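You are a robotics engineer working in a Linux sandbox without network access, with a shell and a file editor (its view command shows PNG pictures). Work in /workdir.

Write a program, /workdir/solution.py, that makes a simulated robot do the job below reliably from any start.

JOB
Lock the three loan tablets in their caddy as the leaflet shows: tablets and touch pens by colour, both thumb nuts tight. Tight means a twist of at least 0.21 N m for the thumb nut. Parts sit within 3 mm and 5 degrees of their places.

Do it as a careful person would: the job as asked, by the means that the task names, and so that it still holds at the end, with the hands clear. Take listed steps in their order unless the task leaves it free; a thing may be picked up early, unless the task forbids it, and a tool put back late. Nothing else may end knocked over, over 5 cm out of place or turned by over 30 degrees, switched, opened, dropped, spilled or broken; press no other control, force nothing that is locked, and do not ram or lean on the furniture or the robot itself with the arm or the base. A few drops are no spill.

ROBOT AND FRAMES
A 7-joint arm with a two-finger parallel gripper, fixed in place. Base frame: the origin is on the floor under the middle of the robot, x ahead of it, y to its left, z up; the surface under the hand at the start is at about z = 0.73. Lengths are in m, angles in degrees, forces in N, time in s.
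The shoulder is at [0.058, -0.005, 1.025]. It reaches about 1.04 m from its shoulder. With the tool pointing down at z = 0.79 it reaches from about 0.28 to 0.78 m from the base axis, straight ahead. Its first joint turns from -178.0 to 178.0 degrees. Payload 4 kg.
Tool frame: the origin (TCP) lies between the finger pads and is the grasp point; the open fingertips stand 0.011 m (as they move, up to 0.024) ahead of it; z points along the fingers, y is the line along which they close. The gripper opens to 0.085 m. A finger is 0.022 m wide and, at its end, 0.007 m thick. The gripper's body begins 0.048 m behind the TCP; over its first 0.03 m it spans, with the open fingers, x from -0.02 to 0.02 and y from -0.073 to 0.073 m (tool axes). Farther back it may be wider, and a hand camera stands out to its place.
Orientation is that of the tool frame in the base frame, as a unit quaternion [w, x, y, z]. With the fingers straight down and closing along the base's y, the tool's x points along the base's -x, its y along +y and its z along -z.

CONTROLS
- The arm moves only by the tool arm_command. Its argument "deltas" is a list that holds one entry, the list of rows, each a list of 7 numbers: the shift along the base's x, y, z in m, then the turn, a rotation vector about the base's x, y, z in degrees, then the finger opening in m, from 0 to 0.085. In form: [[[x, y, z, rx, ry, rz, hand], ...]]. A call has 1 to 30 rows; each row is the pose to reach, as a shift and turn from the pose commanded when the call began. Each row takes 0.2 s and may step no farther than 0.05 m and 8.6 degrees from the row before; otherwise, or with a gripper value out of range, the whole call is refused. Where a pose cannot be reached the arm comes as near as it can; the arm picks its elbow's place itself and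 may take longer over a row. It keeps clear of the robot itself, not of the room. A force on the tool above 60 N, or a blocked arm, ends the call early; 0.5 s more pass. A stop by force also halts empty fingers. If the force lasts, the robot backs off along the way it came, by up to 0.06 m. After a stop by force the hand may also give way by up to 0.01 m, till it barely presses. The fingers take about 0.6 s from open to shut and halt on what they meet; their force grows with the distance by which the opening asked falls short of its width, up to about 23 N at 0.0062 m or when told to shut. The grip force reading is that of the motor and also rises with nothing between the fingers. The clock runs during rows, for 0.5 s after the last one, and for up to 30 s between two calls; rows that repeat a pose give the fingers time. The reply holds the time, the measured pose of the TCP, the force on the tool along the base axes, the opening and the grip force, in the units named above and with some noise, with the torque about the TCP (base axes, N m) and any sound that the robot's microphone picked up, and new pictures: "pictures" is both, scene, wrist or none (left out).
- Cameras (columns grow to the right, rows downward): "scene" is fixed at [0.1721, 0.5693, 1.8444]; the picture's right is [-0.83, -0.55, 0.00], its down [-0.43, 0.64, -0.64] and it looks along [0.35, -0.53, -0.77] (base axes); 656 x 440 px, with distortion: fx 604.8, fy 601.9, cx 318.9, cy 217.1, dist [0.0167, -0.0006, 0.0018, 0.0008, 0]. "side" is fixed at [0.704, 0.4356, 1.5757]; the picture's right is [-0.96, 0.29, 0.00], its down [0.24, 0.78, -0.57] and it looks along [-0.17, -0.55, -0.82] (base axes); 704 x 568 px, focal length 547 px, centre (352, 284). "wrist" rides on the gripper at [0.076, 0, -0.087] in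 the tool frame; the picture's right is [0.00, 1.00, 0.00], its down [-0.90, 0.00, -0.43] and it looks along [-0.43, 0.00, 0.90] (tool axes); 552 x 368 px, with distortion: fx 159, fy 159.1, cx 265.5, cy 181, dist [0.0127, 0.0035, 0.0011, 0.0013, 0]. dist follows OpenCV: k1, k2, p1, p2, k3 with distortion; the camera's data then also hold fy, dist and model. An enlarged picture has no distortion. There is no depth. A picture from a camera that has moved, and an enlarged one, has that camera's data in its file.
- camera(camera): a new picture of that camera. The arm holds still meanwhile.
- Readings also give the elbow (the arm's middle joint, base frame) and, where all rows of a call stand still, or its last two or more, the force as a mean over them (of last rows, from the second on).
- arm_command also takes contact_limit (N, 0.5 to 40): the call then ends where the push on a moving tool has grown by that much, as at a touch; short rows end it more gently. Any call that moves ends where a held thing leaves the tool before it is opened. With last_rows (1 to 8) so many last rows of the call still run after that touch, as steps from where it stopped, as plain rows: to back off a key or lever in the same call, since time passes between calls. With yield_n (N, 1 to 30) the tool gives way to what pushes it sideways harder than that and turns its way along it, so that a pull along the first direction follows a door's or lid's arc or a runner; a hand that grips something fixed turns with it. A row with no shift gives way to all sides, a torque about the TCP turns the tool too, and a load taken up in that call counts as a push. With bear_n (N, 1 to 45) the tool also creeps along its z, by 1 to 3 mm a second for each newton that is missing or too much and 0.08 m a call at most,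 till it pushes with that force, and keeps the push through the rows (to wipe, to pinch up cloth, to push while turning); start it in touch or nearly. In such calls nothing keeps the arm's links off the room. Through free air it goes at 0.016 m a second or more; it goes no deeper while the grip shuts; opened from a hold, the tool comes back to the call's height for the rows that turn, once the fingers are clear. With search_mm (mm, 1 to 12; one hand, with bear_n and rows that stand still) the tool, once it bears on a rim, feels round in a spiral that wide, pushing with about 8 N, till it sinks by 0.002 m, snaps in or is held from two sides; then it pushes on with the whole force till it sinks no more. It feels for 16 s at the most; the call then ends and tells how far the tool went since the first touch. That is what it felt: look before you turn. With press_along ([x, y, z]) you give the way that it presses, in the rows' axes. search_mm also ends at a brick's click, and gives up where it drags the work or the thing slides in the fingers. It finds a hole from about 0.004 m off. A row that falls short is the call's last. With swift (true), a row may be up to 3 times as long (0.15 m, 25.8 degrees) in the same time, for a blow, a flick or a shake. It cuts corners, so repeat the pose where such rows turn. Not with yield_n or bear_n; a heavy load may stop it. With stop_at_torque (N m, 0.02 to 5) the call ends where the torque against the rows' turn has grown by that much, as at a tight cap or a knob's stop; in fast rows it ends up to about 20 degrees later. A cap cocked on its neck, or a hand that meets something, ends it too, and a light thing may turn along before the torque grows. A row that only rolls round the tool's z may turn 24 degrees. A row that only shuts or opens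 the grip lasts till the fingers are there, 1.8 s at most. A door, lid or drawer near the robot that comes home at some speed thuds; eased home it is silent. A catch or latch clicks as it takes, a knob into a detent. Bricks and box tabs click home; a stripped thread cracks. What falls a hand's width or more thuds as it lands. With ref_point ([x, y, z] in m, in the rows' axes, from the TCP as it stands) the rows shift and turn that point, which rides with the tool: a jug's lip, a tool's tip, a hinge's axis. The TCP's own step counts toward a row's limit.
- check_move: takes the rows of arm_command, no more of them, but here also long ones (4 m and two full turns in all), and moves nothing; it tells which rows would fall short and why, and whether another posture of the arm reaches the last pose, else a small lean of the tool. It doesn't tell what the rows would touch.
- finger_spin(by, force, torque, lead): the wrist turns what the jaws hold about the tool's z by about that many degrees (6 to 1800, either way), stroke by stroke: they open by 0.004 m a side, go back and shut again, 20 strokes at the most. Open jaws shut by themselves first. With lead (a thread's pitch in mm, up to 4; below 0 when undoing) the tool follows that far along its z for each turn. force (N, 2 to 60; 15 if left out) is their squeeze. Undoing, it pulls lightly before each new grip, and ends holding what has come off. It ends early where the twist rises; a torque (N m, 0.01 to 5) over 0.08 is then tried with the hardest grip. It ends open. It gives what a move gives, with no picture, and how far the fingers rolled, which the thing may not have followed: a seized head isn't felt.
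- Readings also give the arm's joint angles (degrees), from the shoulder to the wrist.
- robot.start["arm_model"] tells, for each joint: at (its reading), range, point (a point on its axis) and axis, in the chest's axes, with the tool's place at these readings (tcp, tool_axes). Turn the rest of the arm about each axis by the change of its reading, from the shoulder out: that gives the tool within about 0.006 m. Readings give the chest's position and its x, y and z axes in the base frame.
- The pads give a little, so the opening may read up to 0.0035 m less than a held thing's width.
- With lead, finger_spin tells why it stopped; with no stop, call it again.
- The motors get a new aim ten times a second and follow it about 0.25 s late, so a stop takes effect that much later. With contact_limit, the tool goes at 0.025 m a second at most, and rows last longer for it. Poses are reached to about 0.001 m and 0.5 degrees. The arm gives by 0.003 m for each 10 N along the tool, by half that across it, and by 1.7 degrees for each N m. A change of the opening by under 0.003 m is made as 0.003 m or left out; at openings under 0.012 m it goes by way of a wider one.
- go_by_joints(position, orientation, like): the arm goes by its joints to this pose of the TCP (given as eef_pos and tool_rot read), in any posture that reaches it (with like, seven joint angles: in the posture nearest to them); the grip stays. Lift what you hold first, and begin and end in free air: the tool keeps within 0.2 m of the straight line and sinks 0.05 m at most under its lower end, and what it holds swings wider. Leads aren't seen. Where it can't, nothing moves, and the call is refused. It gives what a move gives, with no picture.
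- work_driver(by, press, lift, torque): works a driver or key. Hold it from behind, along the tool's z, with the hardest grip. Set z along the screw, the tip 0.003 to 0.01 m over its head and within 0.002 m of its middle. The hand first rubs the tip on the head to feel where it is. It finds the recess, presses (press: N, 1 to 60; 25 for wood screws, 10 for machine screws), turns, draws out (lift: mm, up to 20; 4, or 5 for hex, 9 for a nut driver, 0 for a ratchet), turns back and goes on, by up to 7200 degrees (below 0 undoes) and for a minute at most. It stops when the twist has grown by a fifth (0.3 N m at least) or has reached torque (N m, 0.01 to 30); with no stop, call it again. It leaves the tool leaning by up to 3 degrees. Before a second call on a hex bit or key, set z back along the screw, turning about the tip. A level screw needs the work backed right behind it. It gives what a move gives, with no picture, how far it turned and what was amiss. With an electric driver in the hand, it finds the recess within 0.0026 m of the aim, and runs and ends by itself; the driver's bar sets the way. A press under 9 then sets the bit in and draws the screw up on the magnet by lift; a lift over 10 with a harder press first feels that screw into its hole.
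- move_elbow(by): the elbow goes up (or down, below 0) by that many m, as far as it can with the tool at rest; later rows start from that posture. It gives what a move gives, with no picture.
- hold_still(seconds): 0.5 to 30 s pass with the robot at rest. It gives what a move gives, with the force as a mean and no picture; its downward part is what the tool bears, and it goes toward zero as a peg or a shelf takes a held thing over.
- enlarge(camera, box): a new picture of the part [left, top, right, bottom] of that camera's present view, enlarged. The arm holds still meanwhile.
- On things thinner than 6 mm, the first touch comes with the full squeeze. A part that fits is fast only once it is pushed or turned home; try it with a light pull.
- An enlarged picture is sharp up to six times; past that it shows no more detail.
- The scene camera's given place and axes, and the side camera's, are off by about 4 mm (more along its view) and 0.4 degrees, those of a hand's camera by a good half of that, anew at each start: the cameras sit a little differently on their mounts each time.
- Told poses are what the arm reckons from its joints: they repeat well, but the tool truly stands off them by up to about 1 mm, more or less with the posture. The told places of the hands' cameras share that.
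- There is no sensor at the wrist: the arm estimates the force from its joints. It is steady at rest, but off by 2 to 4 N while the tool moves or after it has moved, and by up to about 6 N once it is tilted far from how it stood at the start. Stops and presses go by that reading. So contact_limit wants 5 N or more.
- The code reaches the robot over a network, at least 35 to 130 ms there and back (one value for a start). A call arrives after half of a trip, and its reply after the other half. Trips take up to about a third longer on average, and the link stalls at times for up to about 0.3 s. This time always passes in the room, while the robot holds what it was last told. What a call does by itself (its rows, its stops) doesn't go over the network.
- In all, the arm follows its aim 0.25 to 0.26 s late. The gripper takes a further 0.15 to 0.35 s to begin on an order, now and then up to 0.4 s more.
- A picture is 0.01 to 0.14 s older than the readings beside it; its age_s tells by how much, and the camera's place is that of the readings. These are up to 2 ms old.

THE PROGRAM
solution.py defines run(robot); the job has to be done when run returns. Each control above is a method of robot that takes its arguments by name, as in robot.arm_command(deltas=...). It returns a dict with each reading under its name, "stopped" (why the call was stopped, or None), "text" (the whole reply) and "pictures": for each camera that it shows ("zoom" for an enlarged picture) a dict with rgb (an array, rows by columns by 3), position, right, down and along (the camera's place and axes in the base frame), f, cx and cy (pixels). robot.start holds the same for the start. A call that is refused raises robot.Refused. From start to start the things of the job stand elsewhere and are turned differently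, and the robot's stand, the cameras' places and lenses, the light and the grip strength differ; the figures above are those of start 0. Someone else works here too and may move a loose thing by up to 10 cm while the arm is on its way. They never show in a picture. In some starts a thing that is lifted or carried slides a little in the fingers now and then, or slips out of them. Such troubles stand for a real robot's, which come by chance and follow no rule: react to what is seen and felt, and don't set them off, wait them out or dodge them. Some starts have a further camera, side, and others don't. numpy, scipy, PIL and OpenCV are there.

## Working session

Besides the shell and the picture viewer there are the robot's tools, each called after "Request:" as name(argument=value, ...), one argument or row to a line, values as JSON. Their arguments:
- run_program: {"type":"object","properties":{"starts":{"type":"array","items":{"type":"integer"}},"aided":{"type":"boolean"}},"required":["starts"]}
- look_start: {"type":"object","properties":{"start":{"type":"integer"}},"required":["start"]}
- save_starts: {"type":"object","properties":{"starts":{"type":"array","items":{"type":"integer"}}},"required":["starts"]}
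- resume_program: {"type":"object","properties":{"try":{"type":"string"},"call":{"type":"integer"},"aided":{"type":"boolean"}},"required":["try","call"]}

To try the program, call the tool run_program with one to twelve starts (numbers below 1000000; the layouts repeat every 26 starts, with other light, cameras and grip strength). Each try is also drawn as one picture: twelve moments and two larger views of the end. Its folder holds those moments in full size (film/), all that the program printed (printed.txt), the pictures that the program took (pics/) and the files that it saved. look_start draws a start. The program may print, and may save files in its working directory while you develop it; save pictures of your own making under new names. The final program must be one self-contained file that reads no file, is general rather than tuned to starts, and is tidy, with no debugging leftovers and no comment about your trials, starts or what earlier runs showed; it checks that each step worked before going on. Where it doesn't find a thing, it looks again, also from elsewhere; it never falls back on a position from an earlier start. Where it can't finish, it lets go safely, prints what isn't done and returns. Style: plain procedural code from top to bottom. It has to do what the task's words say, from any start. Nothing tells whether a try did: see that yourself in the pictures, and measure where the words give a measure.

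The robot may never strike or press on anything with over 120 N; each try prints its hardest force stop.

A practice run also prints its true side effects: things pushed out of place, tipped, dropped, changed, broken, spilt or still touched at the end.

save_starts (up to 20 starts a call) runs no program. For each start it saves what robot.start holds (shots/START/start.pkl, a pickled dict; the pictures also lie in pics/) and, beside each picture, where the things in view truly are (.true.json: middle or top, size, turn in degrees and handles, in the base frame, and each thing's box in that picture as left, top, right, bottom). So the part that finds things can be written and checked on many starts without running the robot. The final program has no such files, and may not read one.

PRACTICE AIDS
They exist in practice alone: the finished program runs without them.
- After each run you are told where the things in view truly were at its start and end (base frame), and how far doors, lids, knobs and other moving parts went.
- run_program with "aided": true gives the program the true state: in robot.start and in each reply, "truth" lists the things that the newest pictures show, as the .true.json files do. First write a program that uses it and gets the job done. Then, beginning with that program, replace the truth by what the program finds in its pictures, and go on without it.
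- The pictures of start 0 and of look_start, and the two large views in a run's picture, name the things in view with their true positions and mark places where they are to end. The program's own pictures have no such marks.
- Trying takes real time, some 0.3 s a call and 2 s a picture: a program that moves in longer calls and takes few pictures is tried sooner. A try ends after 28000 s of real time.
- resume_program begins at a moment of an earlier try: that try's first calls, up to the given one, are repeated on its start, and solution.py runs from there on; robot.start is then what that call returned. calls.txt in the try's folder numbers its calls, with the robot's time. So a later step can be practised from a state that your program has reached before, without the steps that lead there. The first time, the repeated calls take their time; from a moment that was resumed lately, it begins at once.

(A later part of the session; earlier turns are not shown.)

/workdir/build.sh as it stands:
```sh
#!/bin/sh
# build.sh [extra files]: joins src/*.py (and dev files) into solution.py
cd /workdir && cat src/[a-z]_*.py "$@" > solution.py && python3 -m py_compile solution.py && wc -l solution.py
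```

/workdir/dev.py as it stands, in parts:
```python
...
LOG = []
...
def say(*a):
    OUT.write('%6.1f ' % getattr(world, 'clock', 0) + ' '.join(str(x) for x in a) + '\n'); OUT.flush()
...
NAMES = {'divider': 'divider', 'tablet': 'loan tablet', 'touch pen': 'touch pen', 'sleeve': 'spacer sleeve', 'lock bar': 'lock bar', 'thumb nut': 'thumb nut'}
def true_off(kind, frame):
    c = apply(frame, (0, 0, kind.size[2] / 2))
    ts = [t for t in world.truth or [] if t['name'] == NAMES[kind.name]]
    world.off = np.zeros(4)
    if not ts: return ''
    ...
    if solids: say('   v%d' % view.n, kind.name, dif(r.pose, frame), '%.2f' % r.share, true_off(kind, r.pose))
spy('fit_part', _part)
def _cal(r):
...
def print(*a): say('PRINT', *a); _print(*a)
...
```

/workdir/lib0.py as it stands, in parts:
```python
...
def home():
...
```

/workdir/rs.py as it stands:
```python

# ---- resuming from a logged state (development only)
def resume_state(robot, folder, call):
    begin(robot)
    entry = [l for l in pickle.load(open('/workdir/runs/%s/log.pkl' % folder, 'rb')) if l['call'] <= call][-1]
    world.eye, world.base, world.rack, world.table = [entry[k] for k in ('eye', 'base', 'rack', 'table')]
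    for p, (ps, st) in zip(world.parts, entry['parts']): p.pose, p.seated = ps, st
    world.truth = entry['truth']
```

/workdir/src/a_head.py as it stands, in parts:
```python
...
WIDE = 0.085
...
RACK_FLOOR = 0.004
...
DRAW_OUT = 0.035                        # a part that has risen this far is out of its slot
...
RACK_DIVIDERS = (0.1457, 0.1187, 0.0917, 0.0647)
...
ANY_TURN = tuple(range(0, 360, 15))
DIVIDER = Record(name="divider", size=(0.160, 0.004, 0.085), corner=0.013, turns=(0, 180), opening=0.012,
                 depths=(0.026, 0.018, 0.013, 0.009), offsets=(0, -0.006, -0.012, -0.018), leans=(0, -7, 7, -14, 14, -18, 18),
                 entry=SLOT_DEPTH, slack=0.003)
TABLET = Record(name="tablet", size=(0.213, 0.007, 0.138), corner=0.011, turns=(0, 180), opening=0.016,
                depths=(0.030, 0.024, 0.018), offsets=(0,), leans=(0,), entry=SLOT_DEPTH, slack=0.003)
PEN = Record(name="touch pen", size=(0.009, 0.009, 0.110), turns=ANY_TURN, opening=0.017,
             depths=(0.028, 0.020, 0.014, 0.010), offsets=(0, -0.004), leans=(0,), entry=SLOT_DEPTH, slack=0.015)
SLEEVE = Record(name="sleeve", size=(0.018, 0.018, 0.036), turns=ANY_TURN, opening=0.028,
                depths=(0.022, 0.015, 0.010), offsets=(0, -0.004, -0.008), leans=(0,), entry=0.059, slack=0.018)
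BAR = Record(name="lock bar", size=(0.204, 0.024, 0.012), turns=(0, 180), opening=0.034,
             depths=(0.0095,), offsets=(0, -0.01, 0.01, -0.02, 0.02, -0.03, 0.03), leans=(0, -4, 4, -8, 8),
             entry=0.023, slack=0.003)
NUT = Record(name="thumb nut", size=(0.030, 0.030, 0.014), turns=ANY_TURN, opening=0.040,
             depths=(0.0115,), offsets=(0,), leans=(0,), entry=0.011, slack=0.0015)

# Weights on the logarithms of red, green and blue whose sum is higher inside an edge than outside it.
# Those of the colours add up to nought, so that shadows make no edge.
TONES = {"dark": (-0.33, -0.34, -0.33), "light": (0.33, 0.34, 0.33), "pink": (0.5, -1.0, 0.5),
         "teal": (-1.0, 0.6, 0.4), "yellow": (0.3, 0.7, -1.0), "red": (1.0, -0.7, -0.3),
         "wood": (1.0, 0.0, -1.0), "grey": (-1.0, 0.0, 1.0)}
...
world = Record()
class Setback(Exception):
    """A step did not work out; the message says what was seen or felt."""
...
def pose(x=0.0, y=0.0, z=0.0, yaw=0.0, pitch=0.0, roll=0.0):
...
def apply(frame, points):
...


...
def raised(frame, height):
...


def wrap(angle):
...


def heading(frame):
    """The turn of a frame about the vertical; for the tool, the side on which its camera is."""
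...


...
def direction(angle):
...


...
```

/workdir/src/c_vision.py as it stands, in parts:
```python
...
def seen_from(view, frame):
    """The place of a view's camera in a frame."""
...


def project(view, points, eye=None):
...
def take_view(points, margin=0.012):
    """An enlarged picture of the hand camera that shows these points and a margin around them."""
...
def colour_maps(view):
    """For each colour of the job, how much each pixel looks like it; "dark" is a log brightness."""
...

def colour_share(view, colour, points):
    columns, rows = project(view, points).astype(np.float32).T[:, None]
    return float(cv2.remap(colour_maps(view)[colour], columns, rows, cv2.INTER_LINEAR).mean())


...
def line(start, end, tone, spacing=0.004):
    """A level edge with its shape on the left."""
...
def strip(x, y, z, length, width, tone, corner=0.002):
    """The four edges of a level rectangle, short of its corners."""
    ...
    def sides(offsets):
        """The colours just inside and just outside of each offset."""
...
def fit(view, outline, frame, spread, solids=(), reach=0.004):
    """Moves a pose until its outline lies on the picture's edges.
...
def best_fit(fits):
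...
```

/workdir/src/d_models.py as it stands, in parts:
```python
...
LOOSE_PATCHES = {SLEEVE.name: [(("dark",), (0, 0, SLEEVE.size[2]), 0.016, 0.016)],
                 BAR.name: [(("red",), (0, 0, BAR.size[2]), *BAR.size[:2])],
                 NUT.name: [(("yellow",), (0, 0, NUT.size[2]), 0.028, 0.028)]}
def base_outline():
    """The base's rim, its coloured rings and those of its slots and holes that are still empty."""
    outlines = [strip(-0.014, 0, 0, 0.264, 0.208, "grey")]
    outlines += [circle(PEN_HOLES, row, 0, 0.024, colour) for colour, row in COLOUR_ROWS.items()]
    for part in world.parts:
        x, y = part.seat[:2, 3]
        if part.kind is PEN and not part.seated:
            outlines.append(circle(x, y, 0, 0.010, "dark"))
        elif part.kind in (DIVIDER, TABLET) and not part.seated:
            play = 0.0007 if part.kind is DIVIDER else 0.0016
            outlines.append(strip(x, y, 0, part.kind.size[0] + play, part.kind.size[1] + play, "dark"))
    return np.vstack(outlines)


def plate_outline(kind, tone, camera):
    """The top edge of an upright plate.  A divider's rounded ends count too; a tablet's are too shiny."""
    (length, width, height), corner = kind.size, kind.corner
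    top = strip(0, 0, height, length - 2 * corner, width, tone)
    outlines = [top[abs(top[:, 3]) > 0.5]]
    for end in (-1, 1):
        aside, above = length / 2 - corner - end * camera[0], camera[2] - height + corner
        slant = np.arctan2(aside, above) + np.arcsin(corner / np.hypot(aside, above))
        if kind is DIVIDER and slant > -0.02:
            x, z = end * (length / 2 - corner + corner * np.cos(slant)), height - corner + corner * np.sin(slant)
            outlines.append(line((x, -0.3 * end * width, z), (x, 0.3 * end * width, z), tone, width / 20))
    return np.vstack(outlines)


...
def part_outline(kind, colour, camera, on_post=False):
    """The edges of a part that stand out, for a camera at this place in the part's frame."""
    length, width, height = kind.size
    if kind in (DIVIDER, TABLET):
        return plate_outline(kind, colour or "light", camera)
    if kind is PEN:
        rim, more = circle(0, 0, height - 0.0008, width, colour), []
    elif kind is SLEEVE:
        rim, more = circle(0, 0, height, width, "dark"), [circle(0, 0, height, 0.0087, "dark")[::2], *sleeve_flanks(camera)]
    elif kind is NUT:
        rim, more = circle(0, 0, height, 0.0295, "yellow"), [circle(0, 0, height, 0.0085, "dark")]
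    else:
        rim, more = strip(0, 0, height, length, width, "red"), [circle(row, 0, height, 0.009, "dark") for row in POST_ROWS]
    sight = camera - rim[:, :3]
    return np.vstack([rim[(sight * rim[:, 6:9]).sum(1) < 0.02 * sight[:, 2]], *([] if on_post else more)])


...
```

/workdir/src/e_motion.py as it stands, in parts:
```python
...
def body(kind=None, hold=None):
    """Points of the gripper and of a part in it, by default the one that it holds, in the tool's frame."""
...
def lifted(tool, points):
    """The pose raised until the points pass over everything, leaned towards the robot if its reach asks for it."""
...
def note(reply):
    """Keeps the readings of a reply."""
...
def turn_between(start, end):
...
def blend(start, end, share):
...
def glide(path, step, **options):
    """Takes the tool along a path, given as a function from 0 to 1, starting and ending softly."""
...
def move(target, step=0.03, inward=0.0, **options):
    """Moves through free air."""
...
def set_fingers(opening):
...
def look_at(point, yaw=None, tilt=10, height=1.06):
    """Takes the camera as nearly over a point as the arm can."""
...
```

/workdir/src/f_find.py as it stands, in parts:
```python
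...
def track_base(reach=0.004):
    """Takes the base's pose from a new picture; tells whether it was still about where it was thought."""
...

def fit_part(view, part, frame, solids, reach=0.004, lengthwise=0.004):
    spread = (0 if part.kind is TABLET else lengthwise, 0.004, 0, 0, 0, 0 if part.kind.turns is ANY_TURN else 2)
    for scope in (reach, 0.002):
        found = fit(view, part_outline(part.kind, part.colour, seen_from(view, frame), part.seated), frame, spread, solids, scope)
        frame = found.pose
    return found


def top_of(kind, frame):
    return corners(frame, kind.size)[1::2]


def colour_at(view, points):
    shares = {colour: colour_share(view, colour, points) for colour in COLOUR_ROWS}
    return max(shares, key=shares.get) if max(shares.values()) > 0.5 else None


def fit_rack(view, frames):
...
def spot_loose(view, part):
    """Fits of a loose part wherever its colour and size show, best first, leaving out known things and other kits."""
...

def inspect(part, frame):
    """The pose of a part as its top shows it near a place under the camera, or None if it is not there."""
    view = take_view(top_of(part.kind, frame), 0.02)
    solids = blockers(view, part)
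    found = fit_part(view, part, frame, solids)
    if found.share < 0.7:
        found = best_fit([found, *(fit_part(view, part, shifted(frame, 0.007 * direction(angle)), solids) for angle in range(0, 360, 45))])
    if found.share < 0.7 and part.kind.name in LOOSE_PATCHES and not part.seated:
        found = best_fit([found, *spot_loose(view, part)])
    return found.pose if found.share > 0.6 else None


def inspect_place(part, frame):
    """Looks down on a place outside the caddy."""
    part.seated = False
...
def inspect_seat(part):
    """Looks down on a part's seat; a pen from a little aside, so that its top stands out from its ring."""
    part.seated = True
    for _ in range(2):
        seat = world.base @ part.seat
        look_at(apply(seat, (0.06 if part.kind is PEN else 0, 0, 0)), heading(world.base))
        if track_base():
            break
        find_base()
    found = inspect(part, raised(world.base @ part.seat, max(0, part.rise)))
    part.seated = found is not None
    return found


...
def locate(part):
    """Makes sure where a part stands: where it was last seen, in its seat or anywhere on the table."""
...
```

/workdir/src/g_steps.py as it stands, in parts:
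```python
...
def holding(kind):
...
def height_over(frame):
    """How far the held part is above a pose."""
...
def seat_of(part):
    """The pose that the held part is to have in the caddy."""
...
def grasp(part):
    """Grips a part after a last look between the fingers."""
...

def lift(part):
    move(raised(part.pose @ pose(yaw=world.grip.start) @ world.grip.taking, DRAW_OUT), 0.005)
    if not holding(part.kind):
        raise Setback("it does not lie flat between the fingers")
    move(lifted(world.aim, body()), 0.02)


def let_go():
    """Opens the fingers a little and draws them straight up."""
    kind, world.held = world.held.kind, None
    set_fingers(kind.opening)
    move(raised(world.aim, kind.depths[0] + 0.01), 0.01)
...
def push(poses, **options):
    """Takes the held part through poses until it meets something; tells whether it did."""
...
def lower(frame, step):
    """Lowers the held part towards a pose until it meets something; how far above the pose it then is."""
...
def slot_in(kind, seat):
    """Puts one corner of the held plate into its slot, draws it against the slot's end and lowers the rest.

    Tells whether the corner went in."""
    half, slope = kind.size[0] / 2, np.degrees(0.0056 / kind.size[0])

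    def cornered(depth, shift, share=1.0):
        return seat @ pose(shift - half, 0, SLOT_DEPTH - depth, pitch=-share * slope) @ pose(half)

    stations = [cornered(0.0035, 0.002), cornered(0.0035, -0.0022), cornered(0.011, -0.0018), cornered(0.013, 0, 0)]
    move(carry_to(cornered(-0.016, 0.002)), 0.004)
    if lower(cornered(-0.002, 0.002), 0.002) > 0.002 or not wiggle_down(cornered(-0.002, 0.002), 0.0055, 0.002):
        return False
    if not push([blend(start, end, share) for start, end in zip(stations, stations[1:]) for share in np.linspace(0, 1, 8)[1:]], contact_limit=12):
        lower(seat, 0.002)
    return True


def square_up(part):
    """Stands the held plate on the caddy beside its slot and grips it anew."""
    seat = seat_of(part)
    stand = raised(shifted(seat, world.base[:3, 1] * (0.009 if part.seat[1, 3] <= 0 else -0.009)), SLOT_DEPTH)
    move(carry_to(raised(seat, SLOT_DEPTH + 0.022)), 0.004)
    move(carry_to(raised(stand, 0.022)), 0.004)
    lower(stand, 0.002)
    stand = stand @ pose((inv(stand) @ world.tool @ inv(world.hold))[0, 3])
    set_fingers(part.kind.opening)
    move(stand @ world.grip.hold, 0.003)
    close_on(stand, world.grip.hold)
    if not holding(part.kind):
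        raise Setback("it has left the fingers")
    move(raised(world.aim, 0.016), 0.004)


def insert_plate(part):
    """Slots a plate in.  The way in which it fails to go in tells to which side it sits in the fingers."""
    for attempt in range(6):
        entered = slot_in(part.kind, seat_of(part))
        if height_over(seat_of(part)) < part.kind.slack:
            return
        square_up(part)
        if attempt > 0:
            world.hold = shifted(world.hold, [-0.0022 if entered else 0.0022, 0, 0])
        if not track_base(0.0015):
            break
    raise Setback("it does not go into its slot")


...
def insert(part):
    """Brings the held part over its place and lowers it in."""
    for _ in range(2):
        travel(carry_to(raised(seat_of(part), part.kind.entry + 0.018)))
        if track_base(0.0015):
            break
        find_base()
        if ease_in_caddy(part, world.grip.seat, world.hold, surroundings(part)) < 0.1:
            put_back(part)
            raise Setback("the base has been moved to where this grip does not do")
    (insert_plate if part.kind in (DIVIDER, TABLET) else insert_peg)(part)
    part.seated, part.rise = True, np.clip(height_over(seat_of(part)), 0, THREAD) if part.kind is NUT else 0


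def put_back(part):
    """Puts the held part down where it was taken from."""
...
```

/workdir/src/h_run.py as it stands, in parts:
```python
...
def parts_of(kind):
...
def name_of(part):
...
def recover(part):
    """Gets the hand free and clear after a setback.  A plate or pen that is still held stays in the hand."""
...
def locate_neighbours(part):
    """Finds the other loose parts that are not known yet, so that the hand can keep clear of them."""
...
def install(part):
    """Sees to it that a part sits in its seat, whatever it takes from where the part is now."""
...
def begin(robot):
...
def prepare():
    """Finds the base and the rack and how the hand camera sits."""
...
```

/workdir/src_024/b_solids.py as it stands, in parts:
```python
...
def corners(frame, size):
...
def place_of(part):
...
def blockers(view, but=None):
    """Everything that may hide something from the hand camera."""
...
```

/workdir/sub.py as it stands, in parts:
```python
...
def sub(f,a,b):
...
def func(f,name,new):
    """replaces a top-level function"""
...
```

```bash
cd /workdir; cat > p.py <<'EOF'
from sub import *
sub('a','size=(0.213, 0.007, 0.138), corner=0.011','size=(0.213, 0.007, 0.138), corner=0.008')
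func('d','plate_outline','''
def plate_end(kind, tone, camera, end):
    """The line at which a rounded end of an upright plate turns out of sight, and the slant of the view there."""
    (length, width, height), corner = kind.size, kind.corner
    aside, above = length / 2 - corner - end * camera[0], camera[2] - height + corner
    slant = np.arctan2(aside, above) + np.arcsin(corner / np.hypot(aside, above))
    x, z = end * (length / 2 - corner + corner * np.cos(slant)), height - corner + corner * np.sin(slant)
    return line((x, -0.3 * end * width, z), (x, 0.3 * end * width, z), tone, width / 20), slant


def plate_outline(kind, tone, camera):
    """The top edge of an upright plate.  A divider's rounded ends count too; a tablet's are too shiny."""
    length, width, height = kind.size
    top = strip(0, 0, height, length - 2 * DIVIDER.corner, width, tone)
    ends = [plate_end(kind, tone, camera, end) for end in (-1, 1) if kind is DIVIDER]
    return np.vstack([top[abs(top[:, 3]) > 0.5], *(edge for edge, slant in ends if slant > -0.02)])
''')
sub('c','''def colour_share(view, colour, points):
    columns, rows = project(view, points).astype(np.float32).T[:, None]
    return float(cv2.remap(colour_maps(view)[colour], columns, rows, cv2.INTER_LINEAR).mean())
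''','''def sample(view, image, points):
    columns, rows = project(view, points).astype(np.float32).T[:, None]
    return cv2.remap(image, columns, rows, cv2.INTER_LINEAR)[0]


def colour_share(view, colour, points):
    return float(sample(view, colour_maps(view)[colour], points).mean())
''')
func('f','fit_part','''
def fit_part(view, part, frame, solids, reach=0.004, lengthwise=0.004):
    cocked = part.kind is BAR and part.seated       # one end of it may hang on a post
    spread = (0 if part.kind is TABLET else lengthwise, 0.004, 0.005 * cocked, 0, 3 * cocked, 0 if part.kind.turns is ANY_TURN else 2)
    for scope in (0.008 if cocked else reach, 0.002):
        found = fit(view, part_outline(part.kind, part.colour, seen_from(view, frame), part.seated), frame, spread, solids, scope)
        frame = found.pose
    return found


def stands_out(view, part, frame):
    """Whether a plate's top edge differs in its tone from both of its sides."""
    length, width, height = part.kind.size
    left, middle, right = (np.log(sample(view, view.light, apply(frame, [(x, y, height) for x in np.linspace(-0.4, 0.4, 21) * length])) + 0.01)
                           @ TONES[part.colour or "light"] for y in (-width / 2 - 0.0015, 0, width / 2 + 0.0015))
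    return min(np.median(middle - left), np.median(middle - right)) > 0.19
''')
func('f','inspect','''
def inspect(part, frame):
    """The pose of a part as its top shows it near a place under the camera, or None if it is not there."""
    view = take_view(top_of(part.kind, frame), 0.02)
    solids = blockers(view, part)
    found = fit_part(view, part, frame, solids)
    if found.share < 0.7:
        angles = (90, 270) if part.kind in PLATES else range(0, 360, 45)
        found = best_fit([found, *(fit_part(view, part, frame @ pose(*0.007 * direction(angle)), solids) for angle in angles)])
    if found.share < 0.7 and part.kind.name in LOOSE_PATCHES and not part.seated:
        found = best_fit([found, *spot_loose(view, part)])
    there = found.share > 0.4 and stands_out(view, part, found.pose) if part.kind in PLATES else found.share > 0.6
    return found.pose if there else None
''')
sub('f','''    found = inspect(part, raised(world.base @ part.seat, max(0, part.rise)))
    part.seated = found is not None
''','''    seat = raised(world.base @ part.seat, max(0, part.rise))
    found = inspect(part, seat)
    part.seated = found is not None and found[2, 3] < seat[2, 3] + 0.0035
''')
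sub('a','''# Weights on''','''PLATES = (DIVIDER, TABLET)

# Weights on''')
sub('a','''entry=0.011, slack=0.0015)

PLATES''','''entry=0.011, slack=0.0015)
PLATES''')
sub('d','elif part.kind in (DIVIDER, TABLET) and','elif part.kind in PLATES and')
sub('d','if kind in (DIVIDER, TABLET):','if kind in PLATES:')
sub('g','part.kind in (DIVIDER, TABLET) else','part.kind in PLATES else')
func('g','lift','''
def lift(part):
    """Draws the held part up.  Leaning jaws are first centred on it, so that it does not jam in its slot."""
    _, depth, _, lean = world.grip.choice
    aside = 0.6 * depth * np.tan(np.radians(lean)) * (part.kind in PLATES)
    frame = part.pose @ pose(yaw=world.grip.start)
    stopped = glide(lambda share: raised(frame @ pose(0, aside * min(1, 6 * share)) @ world.grip.taking, share * DRAW_OUT), 0.005)
    if stopped or not holding(part.kind):
        raise Setback(f"it did not come up flat between the fingers ({stopped})")
    move(lifted(world.aim, body()), 0.02)
''')
sub('g','''    if not holding(part.kind):
        raise Setback("it has left the fingers")
    move(raised(world.aim, 0.016), 0.004)
''','''    if not holding(part.kind):
        raise Setback("it has left the fingers")
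    frame = world.tool @ inv(world.hold)
    view = take_view(top_of(part.kind, frame)[2:], 0.02)
    found = fit(view, plate_end(part.kind, part.colour or "light", seen_from(view, frame), 1)[0], frame, (0.01, 0, 0, 0, 0, 0), reach=0.007)
    if found.support > 0.7:
        world.hold = inv(found.pose) @ world.tool
    move(raised(world.aim, 0.016), 0.004)
''')
sub('g','"""Stands the held plate on the caddy beside its slot and grips it anew."""','"""Stands the held plate on the caddy beside its slot, grips it anew and sees where its end is."""')
func('g','insert_plate','''
def insert_plate(part):
    for shift in (0, 0, 0, 0.002, -0.002):
        slot_in(part.kind, seat_of(part) @ pose(shift))
        if height_over(seat_of(part)) < part.kind.slack:
            return
        square_up(part)
        if not track_base(0.0015):
            break
    raise Setback("it does not go into its slot")
''')
sub('g','''    """Puts one corner of the held plate into its slot, draws it against the slot's end and lowers the rest.

    Tells whether the corner went in."""''','''    """Puts one corner of the held plate into its slot, draws it against the slot's end and lowers the rest."""''')
sub('g','''        return False
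    if not push(''','''        return
    if not push(''')
sub('g','''        lower(seat, 0.002)
    return True
''','''        lower(seat, 0.002)
''')
EOF
python3 p.py
cat > x.py <<'EOF'
def _run(robot):
    import sys
    folder, call = {655: ('035_start39', 120), 442: ('035_start10', 123), 605: ('035_start22', 123)}[int(round(1000 * [t for t in robot.start['truth'] if t['name'] == 'divider' and abs(t['centre'][2] - .776) < .0006][0]['centre'][0]))]
    resume_state(robot, folder, call)
    world.opening = 0.085; set_fingers(WIDE)
    part = parts_of(DIVIDER)[3]; home = part.pose
    inner = send
    def send2(poses, **o):
        if world.held is not None and world.tool[2, 3] < 0.83 and len(poses) > 8 and poses[-1][2, 3] > world.tool[2, 3] + 0.02:
            for k in range(0, len(poses), 2):
                s = inner(poses[k:k + 2], **o); say('  LIFT z %.0f' % (1000 * world.tool[2, 3]), np.array(world.reply['ft_force']) @ home[:3, :3], world.gap, true_off(DIVIDER, world.tool @ inv(world.hold)))
                if s: return s
            return None
        return inner(poses, **o)
    for k in range(3):
        globals()['send'] = send2 if k == 1 else inner
        locate(part); grasp(part); lift(part)
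        print('lifted', true_off(DIVIDER, world.tool @ inv(world.hold)))
        globals()['send'] = inner
        if k < 2:
            part.pose = world.rack @ pose(0, RACK_DIVIDERS[0], RACK_FLOOR); put_back(part)
            print('put back', true_off(DIVIDER, part.pose))
            break
    install(part)
EOF
sh build.sh dev.py rs.py x.py; grep -n "INSTALL divider" runs/035_start{39,10,22}/dev.txt | grep "  20"
```

```text
1537 solution.py
```

```bash
cd /workdir; python3 - <<'EOF'
s=open('x.py').read()
a=s.index("    folder, call = {"); b=s.index("\n",a)
s=s[:a]+"    y = robot.start['eef_pos'][1]; folder, call = ('035_start10', 123) if y > 0.1 else ('035_start22', 123) if y < -0.3 else ('035_start39', 120)"+s[b:]
s=s.replace("send2 if k == 1","send2 if k == 0")
open('x.py','w').write(s)
EOF
sh build.sh dev.py rs.py x.py
```

```text
1537 solution.py
```

Request:
resume_program(
  try="035_start39",
  call=120,
  aided=true,
)

```text
start 39: the program ran to its end; ended at 405 s after 56 calls; force stops 0; side effects: none; picture: runs/036_start39/film.png
truly, at the start (base frame, m): caddy base middle [0.656, -0.109, 0.815], turned -91.0 degrees; loan tablet middle [0.655, 0.183, 0.803], turned -90.0 degrees; loan tablet middle [0.655, 0.215, 0.803], turned -90.0 degrees; loan tablet middle [0.655, 0.248, 0.803], turned -90.0 degrees; divider middle [0.655, 0.28, 0.776], turned -90.0 degrees; divider middle [0.655, 0.307, 0.776], turned -90.0 degrees; divider middle [0.655, 0.334, 0.776], turned -90.0 degrees; divider middle [0.655, 0.361, 0.776], turned -90.0 degrees; touch pen middle [0.68, 0.42, 0.789], turned -90.0 degrees; touch pen middle [0.72, 0.42, 0.789], turned -90.0 degrees; touch pen middle [0.76, 0.42, 0.789], turned -90.0 degrees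; lock bar middle [0.703, 0.034, 0.736], turned 2.0 degrees; spacer sleeve middle [0.605, 0.416, 0.748], turned 63.0 degrees; spacer sleeve middle [0.614, 0.127, 0.748], turned -135.0 degrees; thumb nut middle [0.529, 0.126, 0.737], turned 39.0 degrees; thumb nut middle [0.536, 0.068, 0.737], turned -92.0 degrees
truly, at the end (base frame, m): caddy base middle [0.656, -0.109, 0.815], turned -91.0 degrees; loan tablet middle [0.655, 0.183, 0.803], turned -90.0 degrees; loan tablet middle [0.655, 0.215, 0.803], turned -90.0 degrees; loan tablet middle [0.655, 0.246, 0.803], turned -90.0 degrees; divider middle [0.67, -0.089, 0.778], turned -91.0 degrees; divider middle [0.67, -0.129, 0.778], turned -91.0 degrees; divider middle [0.67, -0.05, 0.778], turned -91.0 degrees; divider middle [0.669, -0.169, 0.778], turned -91.0 degrees; touch pen middle [0.68, 0.42, 0.789], turned -90.0 degrees; touch pen middle [0.72, 0.42, 0.789], turned -90.0 degrees; touch pen middle [0.76, 0.42, 0.789], turned -90.0 degrees; lock bar middle [0.703, 0.034, 0.736], turned 2.0 degrees; spacer sleeve middle [0.605, 0.416, 0.748], turned 63.0 degrees; spacer sleeve middle [0.614, 0.127, 0.748], turned -135.0 degrees; thumb nut middle [0.529, 0.126, 0.737], turned 39.0 degrees; thumb nut middle [0.536, 0.068, 0.737], turned -92.0 degrees
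lifted TRUE [-0.1 -0.2 -2. ] tilt 17
put back TRUE [-0.7 -0.9 -0.9] tilt 0
```

Request:
resume_program(
  try="035_start10",
  call=123,
  aided=true,
)

```text
start 10: the program ran to its end; ended at 420 s after 56 calls; force stops 0; side effects: none; picture: runs/037_start10/film.png
truly, at the start (base frame, m): caddy base middle [0.68, 0.251, 0.815], turned -66.0 degrees; loan tablet middle [0.511, 0.486, 0.803], turned -45.0 degrees; loan tablet middle [0.488, 0.509, 0.803], turned -45.0 degrees; loan tablet middle [0.465, 0.532, 0.803], turned -45.0 degrees; divider middle [0.442, 0.555, 0.776], turned -45.0 degrees; divider middle [0.423, 0.574, 0.776], turned -45.0 degrees; divider middle [0.404, 0.593, 0.776], turned -45.0 degrees; divider middle [0.385, 0.612, 0.776], turned -45.0 degrees; touch pen middle [0.361, 0.672, 0.789], turned -45.0 degrees; touch pen middle [0.389, 0.7, 0.789], turned -45.0 degrees; touch pen middle [0.417, 0.728, 0.789], turned -45.0 degrees; lock bar middle [0.585, 0.416, 0.736], turned 47.0 degrees; spacer sleeve middle [0.356, 0.399, 0.748], turned -151.0 degrees; spacer sleeve middle [0.327, 0.446, 0.748], turned 137.0 degrees; thumb nut middle [0.39, 0.244, 0.737], turned 142.0 degrees; thumb nut middle [0.513, 0.427, 0.737], turned 55.0 degrees
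truly, at the end (base frame, m): caddy base middle [0.68, 0.25, 0.815], turned -66.0 degrees; loan tablet middle [0.511, 0.486, 0.803], turned -45.0 degrees; loan tablet middle [0.488, 0.509, 0.803], turned -45.0 degrees; loan tablet middle [0.465, 0.532, 0.803], turned -45.0 degrees; divider middle [0.684, 0.275, 0.778], turned -66.0 degrees; divider middle [0.701, 0.238, 0.778], turned -66.0 degrees; divider middle [0.667, 0.311, 0.778], turned -66.0 degrees; divider middle [0.717, 0.202, 0.778], turned -66.0 degrees; touch pen middle [0.361, 0.672, 0.789], turned -45.0 degrees; touch pen middle [0.389, 0.7, 0.789], turned -45.0 degrees; touch pen middle [0.417, 0.728, 0.789], turned -45.0 degrees; lock bar middle [0.585, 0.416, 0.736], turned 47.0 degrees; spacer sleeve middle [0.356, 0.399, 0.748], turned -151.0 degrees; spacer sleeve middle [0.327, 0.446, 0.748], turned 137.0 degrees; thumb nut middle [0.39, 0.244, 0.737], turned 142.0 degrees; thumb nut middle [0.513, 0.427, 0.737], turned 55.0 degrees
lifted TRUE [-0.9 -0.1 -2.5] tilt 18
put back TRUE [-0.3 -0.1 -1. ] tilt 0
```

```bash
cd /workdir; cat runs/036_start39/dev.txt runs/037_start10/dev.txt | cut -c1-170
```

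```text
 288.8    v0 divider [-0.2 -0.4  0.   0. ] 1.00 TRUE [-0.5 -0.5 -0.9] tilt 0
 288.8   grip (0, 0.026, -0.012, -18) 0 0 ease 3.6 cpu 0.5
 294.0    v1 divider [-0.   0.1  0.  -0.2] 0.76 TRUE [-0.5 -0.6 -0.9] tilt 0
 300.9   taken gap 0.0087 hold [0.2 0.  1. ] F 38.4 call 10
 301.8       SLID #11 divider ['_run', 'lift', 'send2'] z 819 TRUE [-0.4  7.4  0. ] tilt 3 [1.1, -5.4, 3.9] 0.0087
 301.8   LIFT z 819 [ 1.1 -5.4  3.9] 0.0087 TRUE [-0.4  7.4  0. ] tilt 3
 302.8   LIFT z 819 [ 3.7  0.4 -3.2] 0.0092 TRUE [-0.5  7.7  1. ] tilt 3
 303.8   LIFT z 821 [  4.8   5.  -11.7] 0.0092 TRUE [-0.6  8.4  1.1] tilt 3
 304.8   LIFT z 838 [ 2.8  9.1 -3.5] 0.0085 TRUE [-0.8  6.5 -0.4] tilt 5
 305.7       SLID #15 divider ['_run', 'lift', 'send2'] z 845 TRUE [-0.4  0.3 -2.4] tilt 18 [2.1, 3.8, -0.9] 0.0039
 305.7   LIFT z 845 [ 2.1  3.8 -0.9] 0.0039 TRUE [-0.4  0.3 -2.4] tilt 18
 306.7   LIFT z 848 [ 1.5  2.4 -0.4] 0.0039 TRUE [ 0.   0.7 -1.5] tilt 19
 307.7   LIFT z 852 [ 1.2  1.6 -1.9] 0.0039 TRUE [-0.2  1.  -2.4] tilt 18
 308.6   LIFT z 853 [ 1.5 -0.3 -1. ] 0.0039 TRUE [ 0.1  0.7 -2.4] tilt 19
 309.4   LIFT z 853 [ 0.7 -0.6  0. ] 0.0039 TRUE [-0.7  0.9 -2.3] tilt 18
 313.1 PRINT lifted TRUE [-0.1 -0.2 -2. ] tilt 17
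 313.1   PUT BACK
 323.2    lowered, left 0.5 [ 0.2 -0. ] F [-0.3, 0.9, -1.0] call 24
 329.8    wiggled, left -0.0 True [0.4, -1.0, -1.1]
 333.2    lowered, left 2.2 [-0.3 -0.6] F [-0.3, -0.2, 3.5] call 26
 339.8    wiggled, left 2.0 True [-1.1, -2.4, 4.2]
 340.9    lowered, left 2.0 [-0.5 -0.5] F [-1.5, -3.4, 5.7] call 28
 348.5 PRINT put back TRUE [-0.7 -0.9 -0.9] tilt 0
 348.5 INSTALL divider None [ 0. 20.] call 32
 350.1    v2 divider [-0.8 -0.7  0.  -0. ] 1.00 TRUE [ 0.  -0.2 -0.9] tilt 0
 350.1   grip (24, 0.026, 0, 0) 0 0 ease 3.9 cpu 0.0
 354.6    v3 divider [-0.   0.1  0.   0. ] 0.87 TRUE [ 0.  -0.3 -0.9] tilt 0
 361.7   taken gap 0.0039 hold [-0.2  0.   0.5] F 35.2 call 40
 378.3    v4 base [ 0.1 -0.2  1.4 -0. ] 0.85
 378.3    held TRUE [-0.3  0.4 -0.9] tilt 0 q [-7.5, 37.7, 4.6, 95.6, -16.8, 24.0, 24.1]
 383.0    lowered, left -0.1 [-0.  -0.6] F [0.4, -1.3, -0.3] call 47
 389.6    wiggled, left -0.5 True [-0.4, -0.3, -1.3]
 396.7    lowered, left 0.2 [ 0.4 -0.2] F [-0.4, -1.3, 0.8] call 50
 396.7   slot_in None left 0.2
 396.7    before release TRUE [-0.3  0.3  0.1] tilt 0
 402.5    after release TRUE [-0.3  0.3 -0.9] tilt 0
 404.3    v5 base [ 0.2 -0.2  0.  -0. ] 0.89
 404.3    v6 divider [ 0.4  0.   0.  -0.1] 1.00 TRUE [-0.9  0.5 -0.9] tilt 0
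 404.3 END
 303.5    v0 divider [-0.2  0.1  0.  -0. ] 1.00 TRUE [-0.8 -0.6 -1. ] tilt 0
 303.5   grip (0, 0.026, -0.012, -18) 0 0 ease 3.5 cpu 0.5
 308.7    v1 divider [-0.   0.2  0.  -0. ] 0.65 TRUE [-0.8 -0.7 -1. ] tilt 0
 315.6   taken gap 0.0092 hold [0.2 0.  0.5] F 28.8 call 10
 316.6       SLID #11 divider ['_run', 'lift', 'send2'] z 818 TRUE [-0.7  7.1 -0.1] tilt 3 [2.9, -1.4, 2.4] 0.0092
 316.6   LIFT z 818 [ 1.1 -3.   2.4] 0.0092 TRUE [-0.7  7.1 -0.1] tilt 3
 317.6   LIFT z 819 [ 3.3  0.8 -3.1] 0.0092 TRUE [-0.7  7.1  0.7] tilt 3
 318.6   LIFT z 825 [ 2.9  4.6 -7.8] 0.0092 TRUE [-1.3  7.6  0.7] tilt 3
 319.7   LIFT z 839 [ 0.3  7.8 -0.1] 0.0088 TRUE [-0.3  7.2 -0.5] tilt 4
 320.7       SLID #15 divider ['_run', 'lift', 'send2'] z 843 TRUE [-1.3  0.3 -1.9] tilt 18 [-1.8, 2.6, 0.7] 0.004
 320.7   LIFT z 843 [0.6 3.1 0.7] 0.004 TRUE [-1.3  0.3 -1.9] tilt 18
 321.7   LIFT z 849 [1.8 2.4 1.2] 0.004 TRUE [-0.9  0.4 -1.8] tilt 18
 322.7   LIFT z 851 [ 0.2  1.8 -0.5] 0.004 TRUE [-0.9  0.1 -2.2] tilt 18
 323.7   LIFT z 852 [ 0.5 -0.5  0.6] 0.004 TRUE [-1.2  0.3 -2.3] tilt 18
 324.4   LIFT z 852 [ 1.6 -1.1  0.7] 0.004 TRUE [-1.4 -0.1 -2. ] tilt 18
 328.1 PRINT lifted TRUE [-0.9 -0.1 -2.5] tilt 18
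 328.1   PUT BACK
 339.1    lowered, left 0.4 [-0.5 -0.5] F [1.2, -0.5, 0.6] call 24
 345.7    wiggled, left 0.3 True [-0.3, -0.7, 1.3]
 349.3    lowered, left 1.6 [ 0.9 -0. ] F [-0.6, 0.8, 2.4] call 26
 355.9    wiggled, left 1.6 True [0.1, -0.5, 4.9]
 357.1    lowered, left 1.6 [0.5 0.1] F [0.5, -1.3, 5.6] call 28
 364.9 PRINT put back TRUE [-0.3 -0.1 -1. ] tilt 0
 364.9 INSTALL divider None [ 0. 20.] call 32
 366.6    v2 divider [-0.   0.2  0.  -0.1] 1.00 TRUE [-0.3 -0.3 -1. ] tilt 0
 366.6   grip (24, 0.026, 0, 0) 0 0 ease 4.0 cpu 0.0
 371.0    v3 divider [ 0.  -0.1  0.   0. ] 0.87 TRUE [-0.3 -0.3 -1. ] tilt 0
 378.1   taken gap 0.004 hold [-0.2  0.  -0.4] F 24.7 call 40
 394.4    v4 base [-0.4 -0.1  1.5  0. ] 0.99
 394.4    held TRUE [-0.9  0.1 -0.5] tilt 0 q [36.0, 45.8, 22.8, 81.8, -31.7, 33.7, 24.7]
 399.2    lowered, left 0.6 [0.1 0.6] F [-0.8, 1.0, -0.7] call 47
 405.8    wiggled, left 0.0 True [0.6, -1.2, 0.3]
 412.7    lowered, left 0.2 [ 0.4 -0.1] F [-0.4, -0.2, 0.6] call 50
 412.7   slot_in None left 0.2
 412.7    before release TRUE [-0.3  0.2  0. ] tilt 0
 418.3    after release TRUE [-0.3  0.2 -1. ] tilt 0
 420.1    v5 base [ 0.3  0.3  0.1 -0.1] 0.94
 420.1    v6 divider [ 0.1 -0.1  0.   0. ] 1.00 TRUE [-0.7  0.  -1. ] tilt 0
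 420.1 END
```

```bash
cd /workdir
cat > xdrop.py <<'EOF'
def stray_views(point):
    for dx, dy in ((0, 0), (0, 0.17), (0, -0.17), (-0.17, 0)):
        look_at(point + world.rack[:3, :3] @ [dx, dy, 0], height=1.08)
        yield take_view(corners(pose(*point[:2], world.table), (0.36, 0.36, 0.1)), 0.0)
def drop(part, when):
    inner = send; state = Record(t=0.0)
    def send2(poses, **options):
        rows = [[*(frame - world.aim)[:3, 3], *turn_between(world.aim, frame), part.kind.size[1] + 0.004 if state.t + 0.2 * k > when else 0.0] for k, frame in enumerate(poses)]
        state.t += 0.2 * len(rows) + 0.6
        if rows[-1][-1] > 0 and not hasattr(state, 'z'): state.z = [f[2, 3] for f, r in zip(poses, rows) if r[-1] > 0][0]
        reply = note(world.robot.arm_command(deltas=[np.array(rows).tolist()], **options))
        world.aim = world.tool if reply['stopped'] else blend(poses[-1], world.tool, 0.5)
        return reply['stopped']
    locate(part); grasp(part); z0 = world.tool[2, 3]
    globals()['send'] = send2
    try:
        lift(part); send2([world.aim] * 10)
    except Setback as e: pass
    globals()['send'] = inner
    world.held = None; set_fingers(part.kind.opening); move(lifted(raised(world.aim, 0.03), body()))
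    say('DROPPED call', world.robot.n)
    home = part.pose; part.pose = None; first = len(LOG)
    list(stray_views(home[:3, 3]))
    T = [t for l in LOG[first:] for t in l['truth'] if t['name'] == NAMES[part.kind.name]]
    known = [apply(place_of(p), (0, 0, p.kind.size[2] / 2)) for p in parts_of(part.kind) if place_of(p) is not None]
    T = [t for t in T if all(norm(t['centre'] - k) > 0.006 for k in known)]
    t = min(T, key=lambda t: norm(t['centre'] - home[:3, 3])) if T else None
    print('DROP', name_of(part), [p is part for p in world.parts].index(True), 'h %.0f' % (1000 * (state.z - z0)), 'views', first, 'home', (inv(world.rack) @ home)[:2, 3] * 1000,
          *(('at', apply(inv(world.rack), t['centre']) * 1000, 'yaw %.0f' % wrap(t['yaw'] - heading(world.rack) + 90), 'tilt', t['tilt']) if t else ()))
def _run(robot):
    begin(robot); prepare()
    rng = np.random.default_rng(int(abs(np.sum(robot.start['pictures']['wrist']['rgb'][::7, ::7].astype(int)))))
    k = rng.integers(7)
    order = parts_of(DIVIDER) + parts_of(TABLET)
    for part in order[:k]: install(part)
    drop(order[k], rng.uniform(2.0, 6.5))
    for part in (parts_of(PEN)[rng.integers(3)], parts_of(SLEEVE)[0], parts_of(NUT)[0]):
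        try:
            if part.kind is SLEEVE: locate_neighbours(part)
            drop(part, rng.uniform(2.0, 6.5))
        except Setback as e:
            print(name_of(part), e); world.held = None; recover(part)
EOF
sh build.sh dev.py xdrop.py
```

```text
1547 solution.py
```

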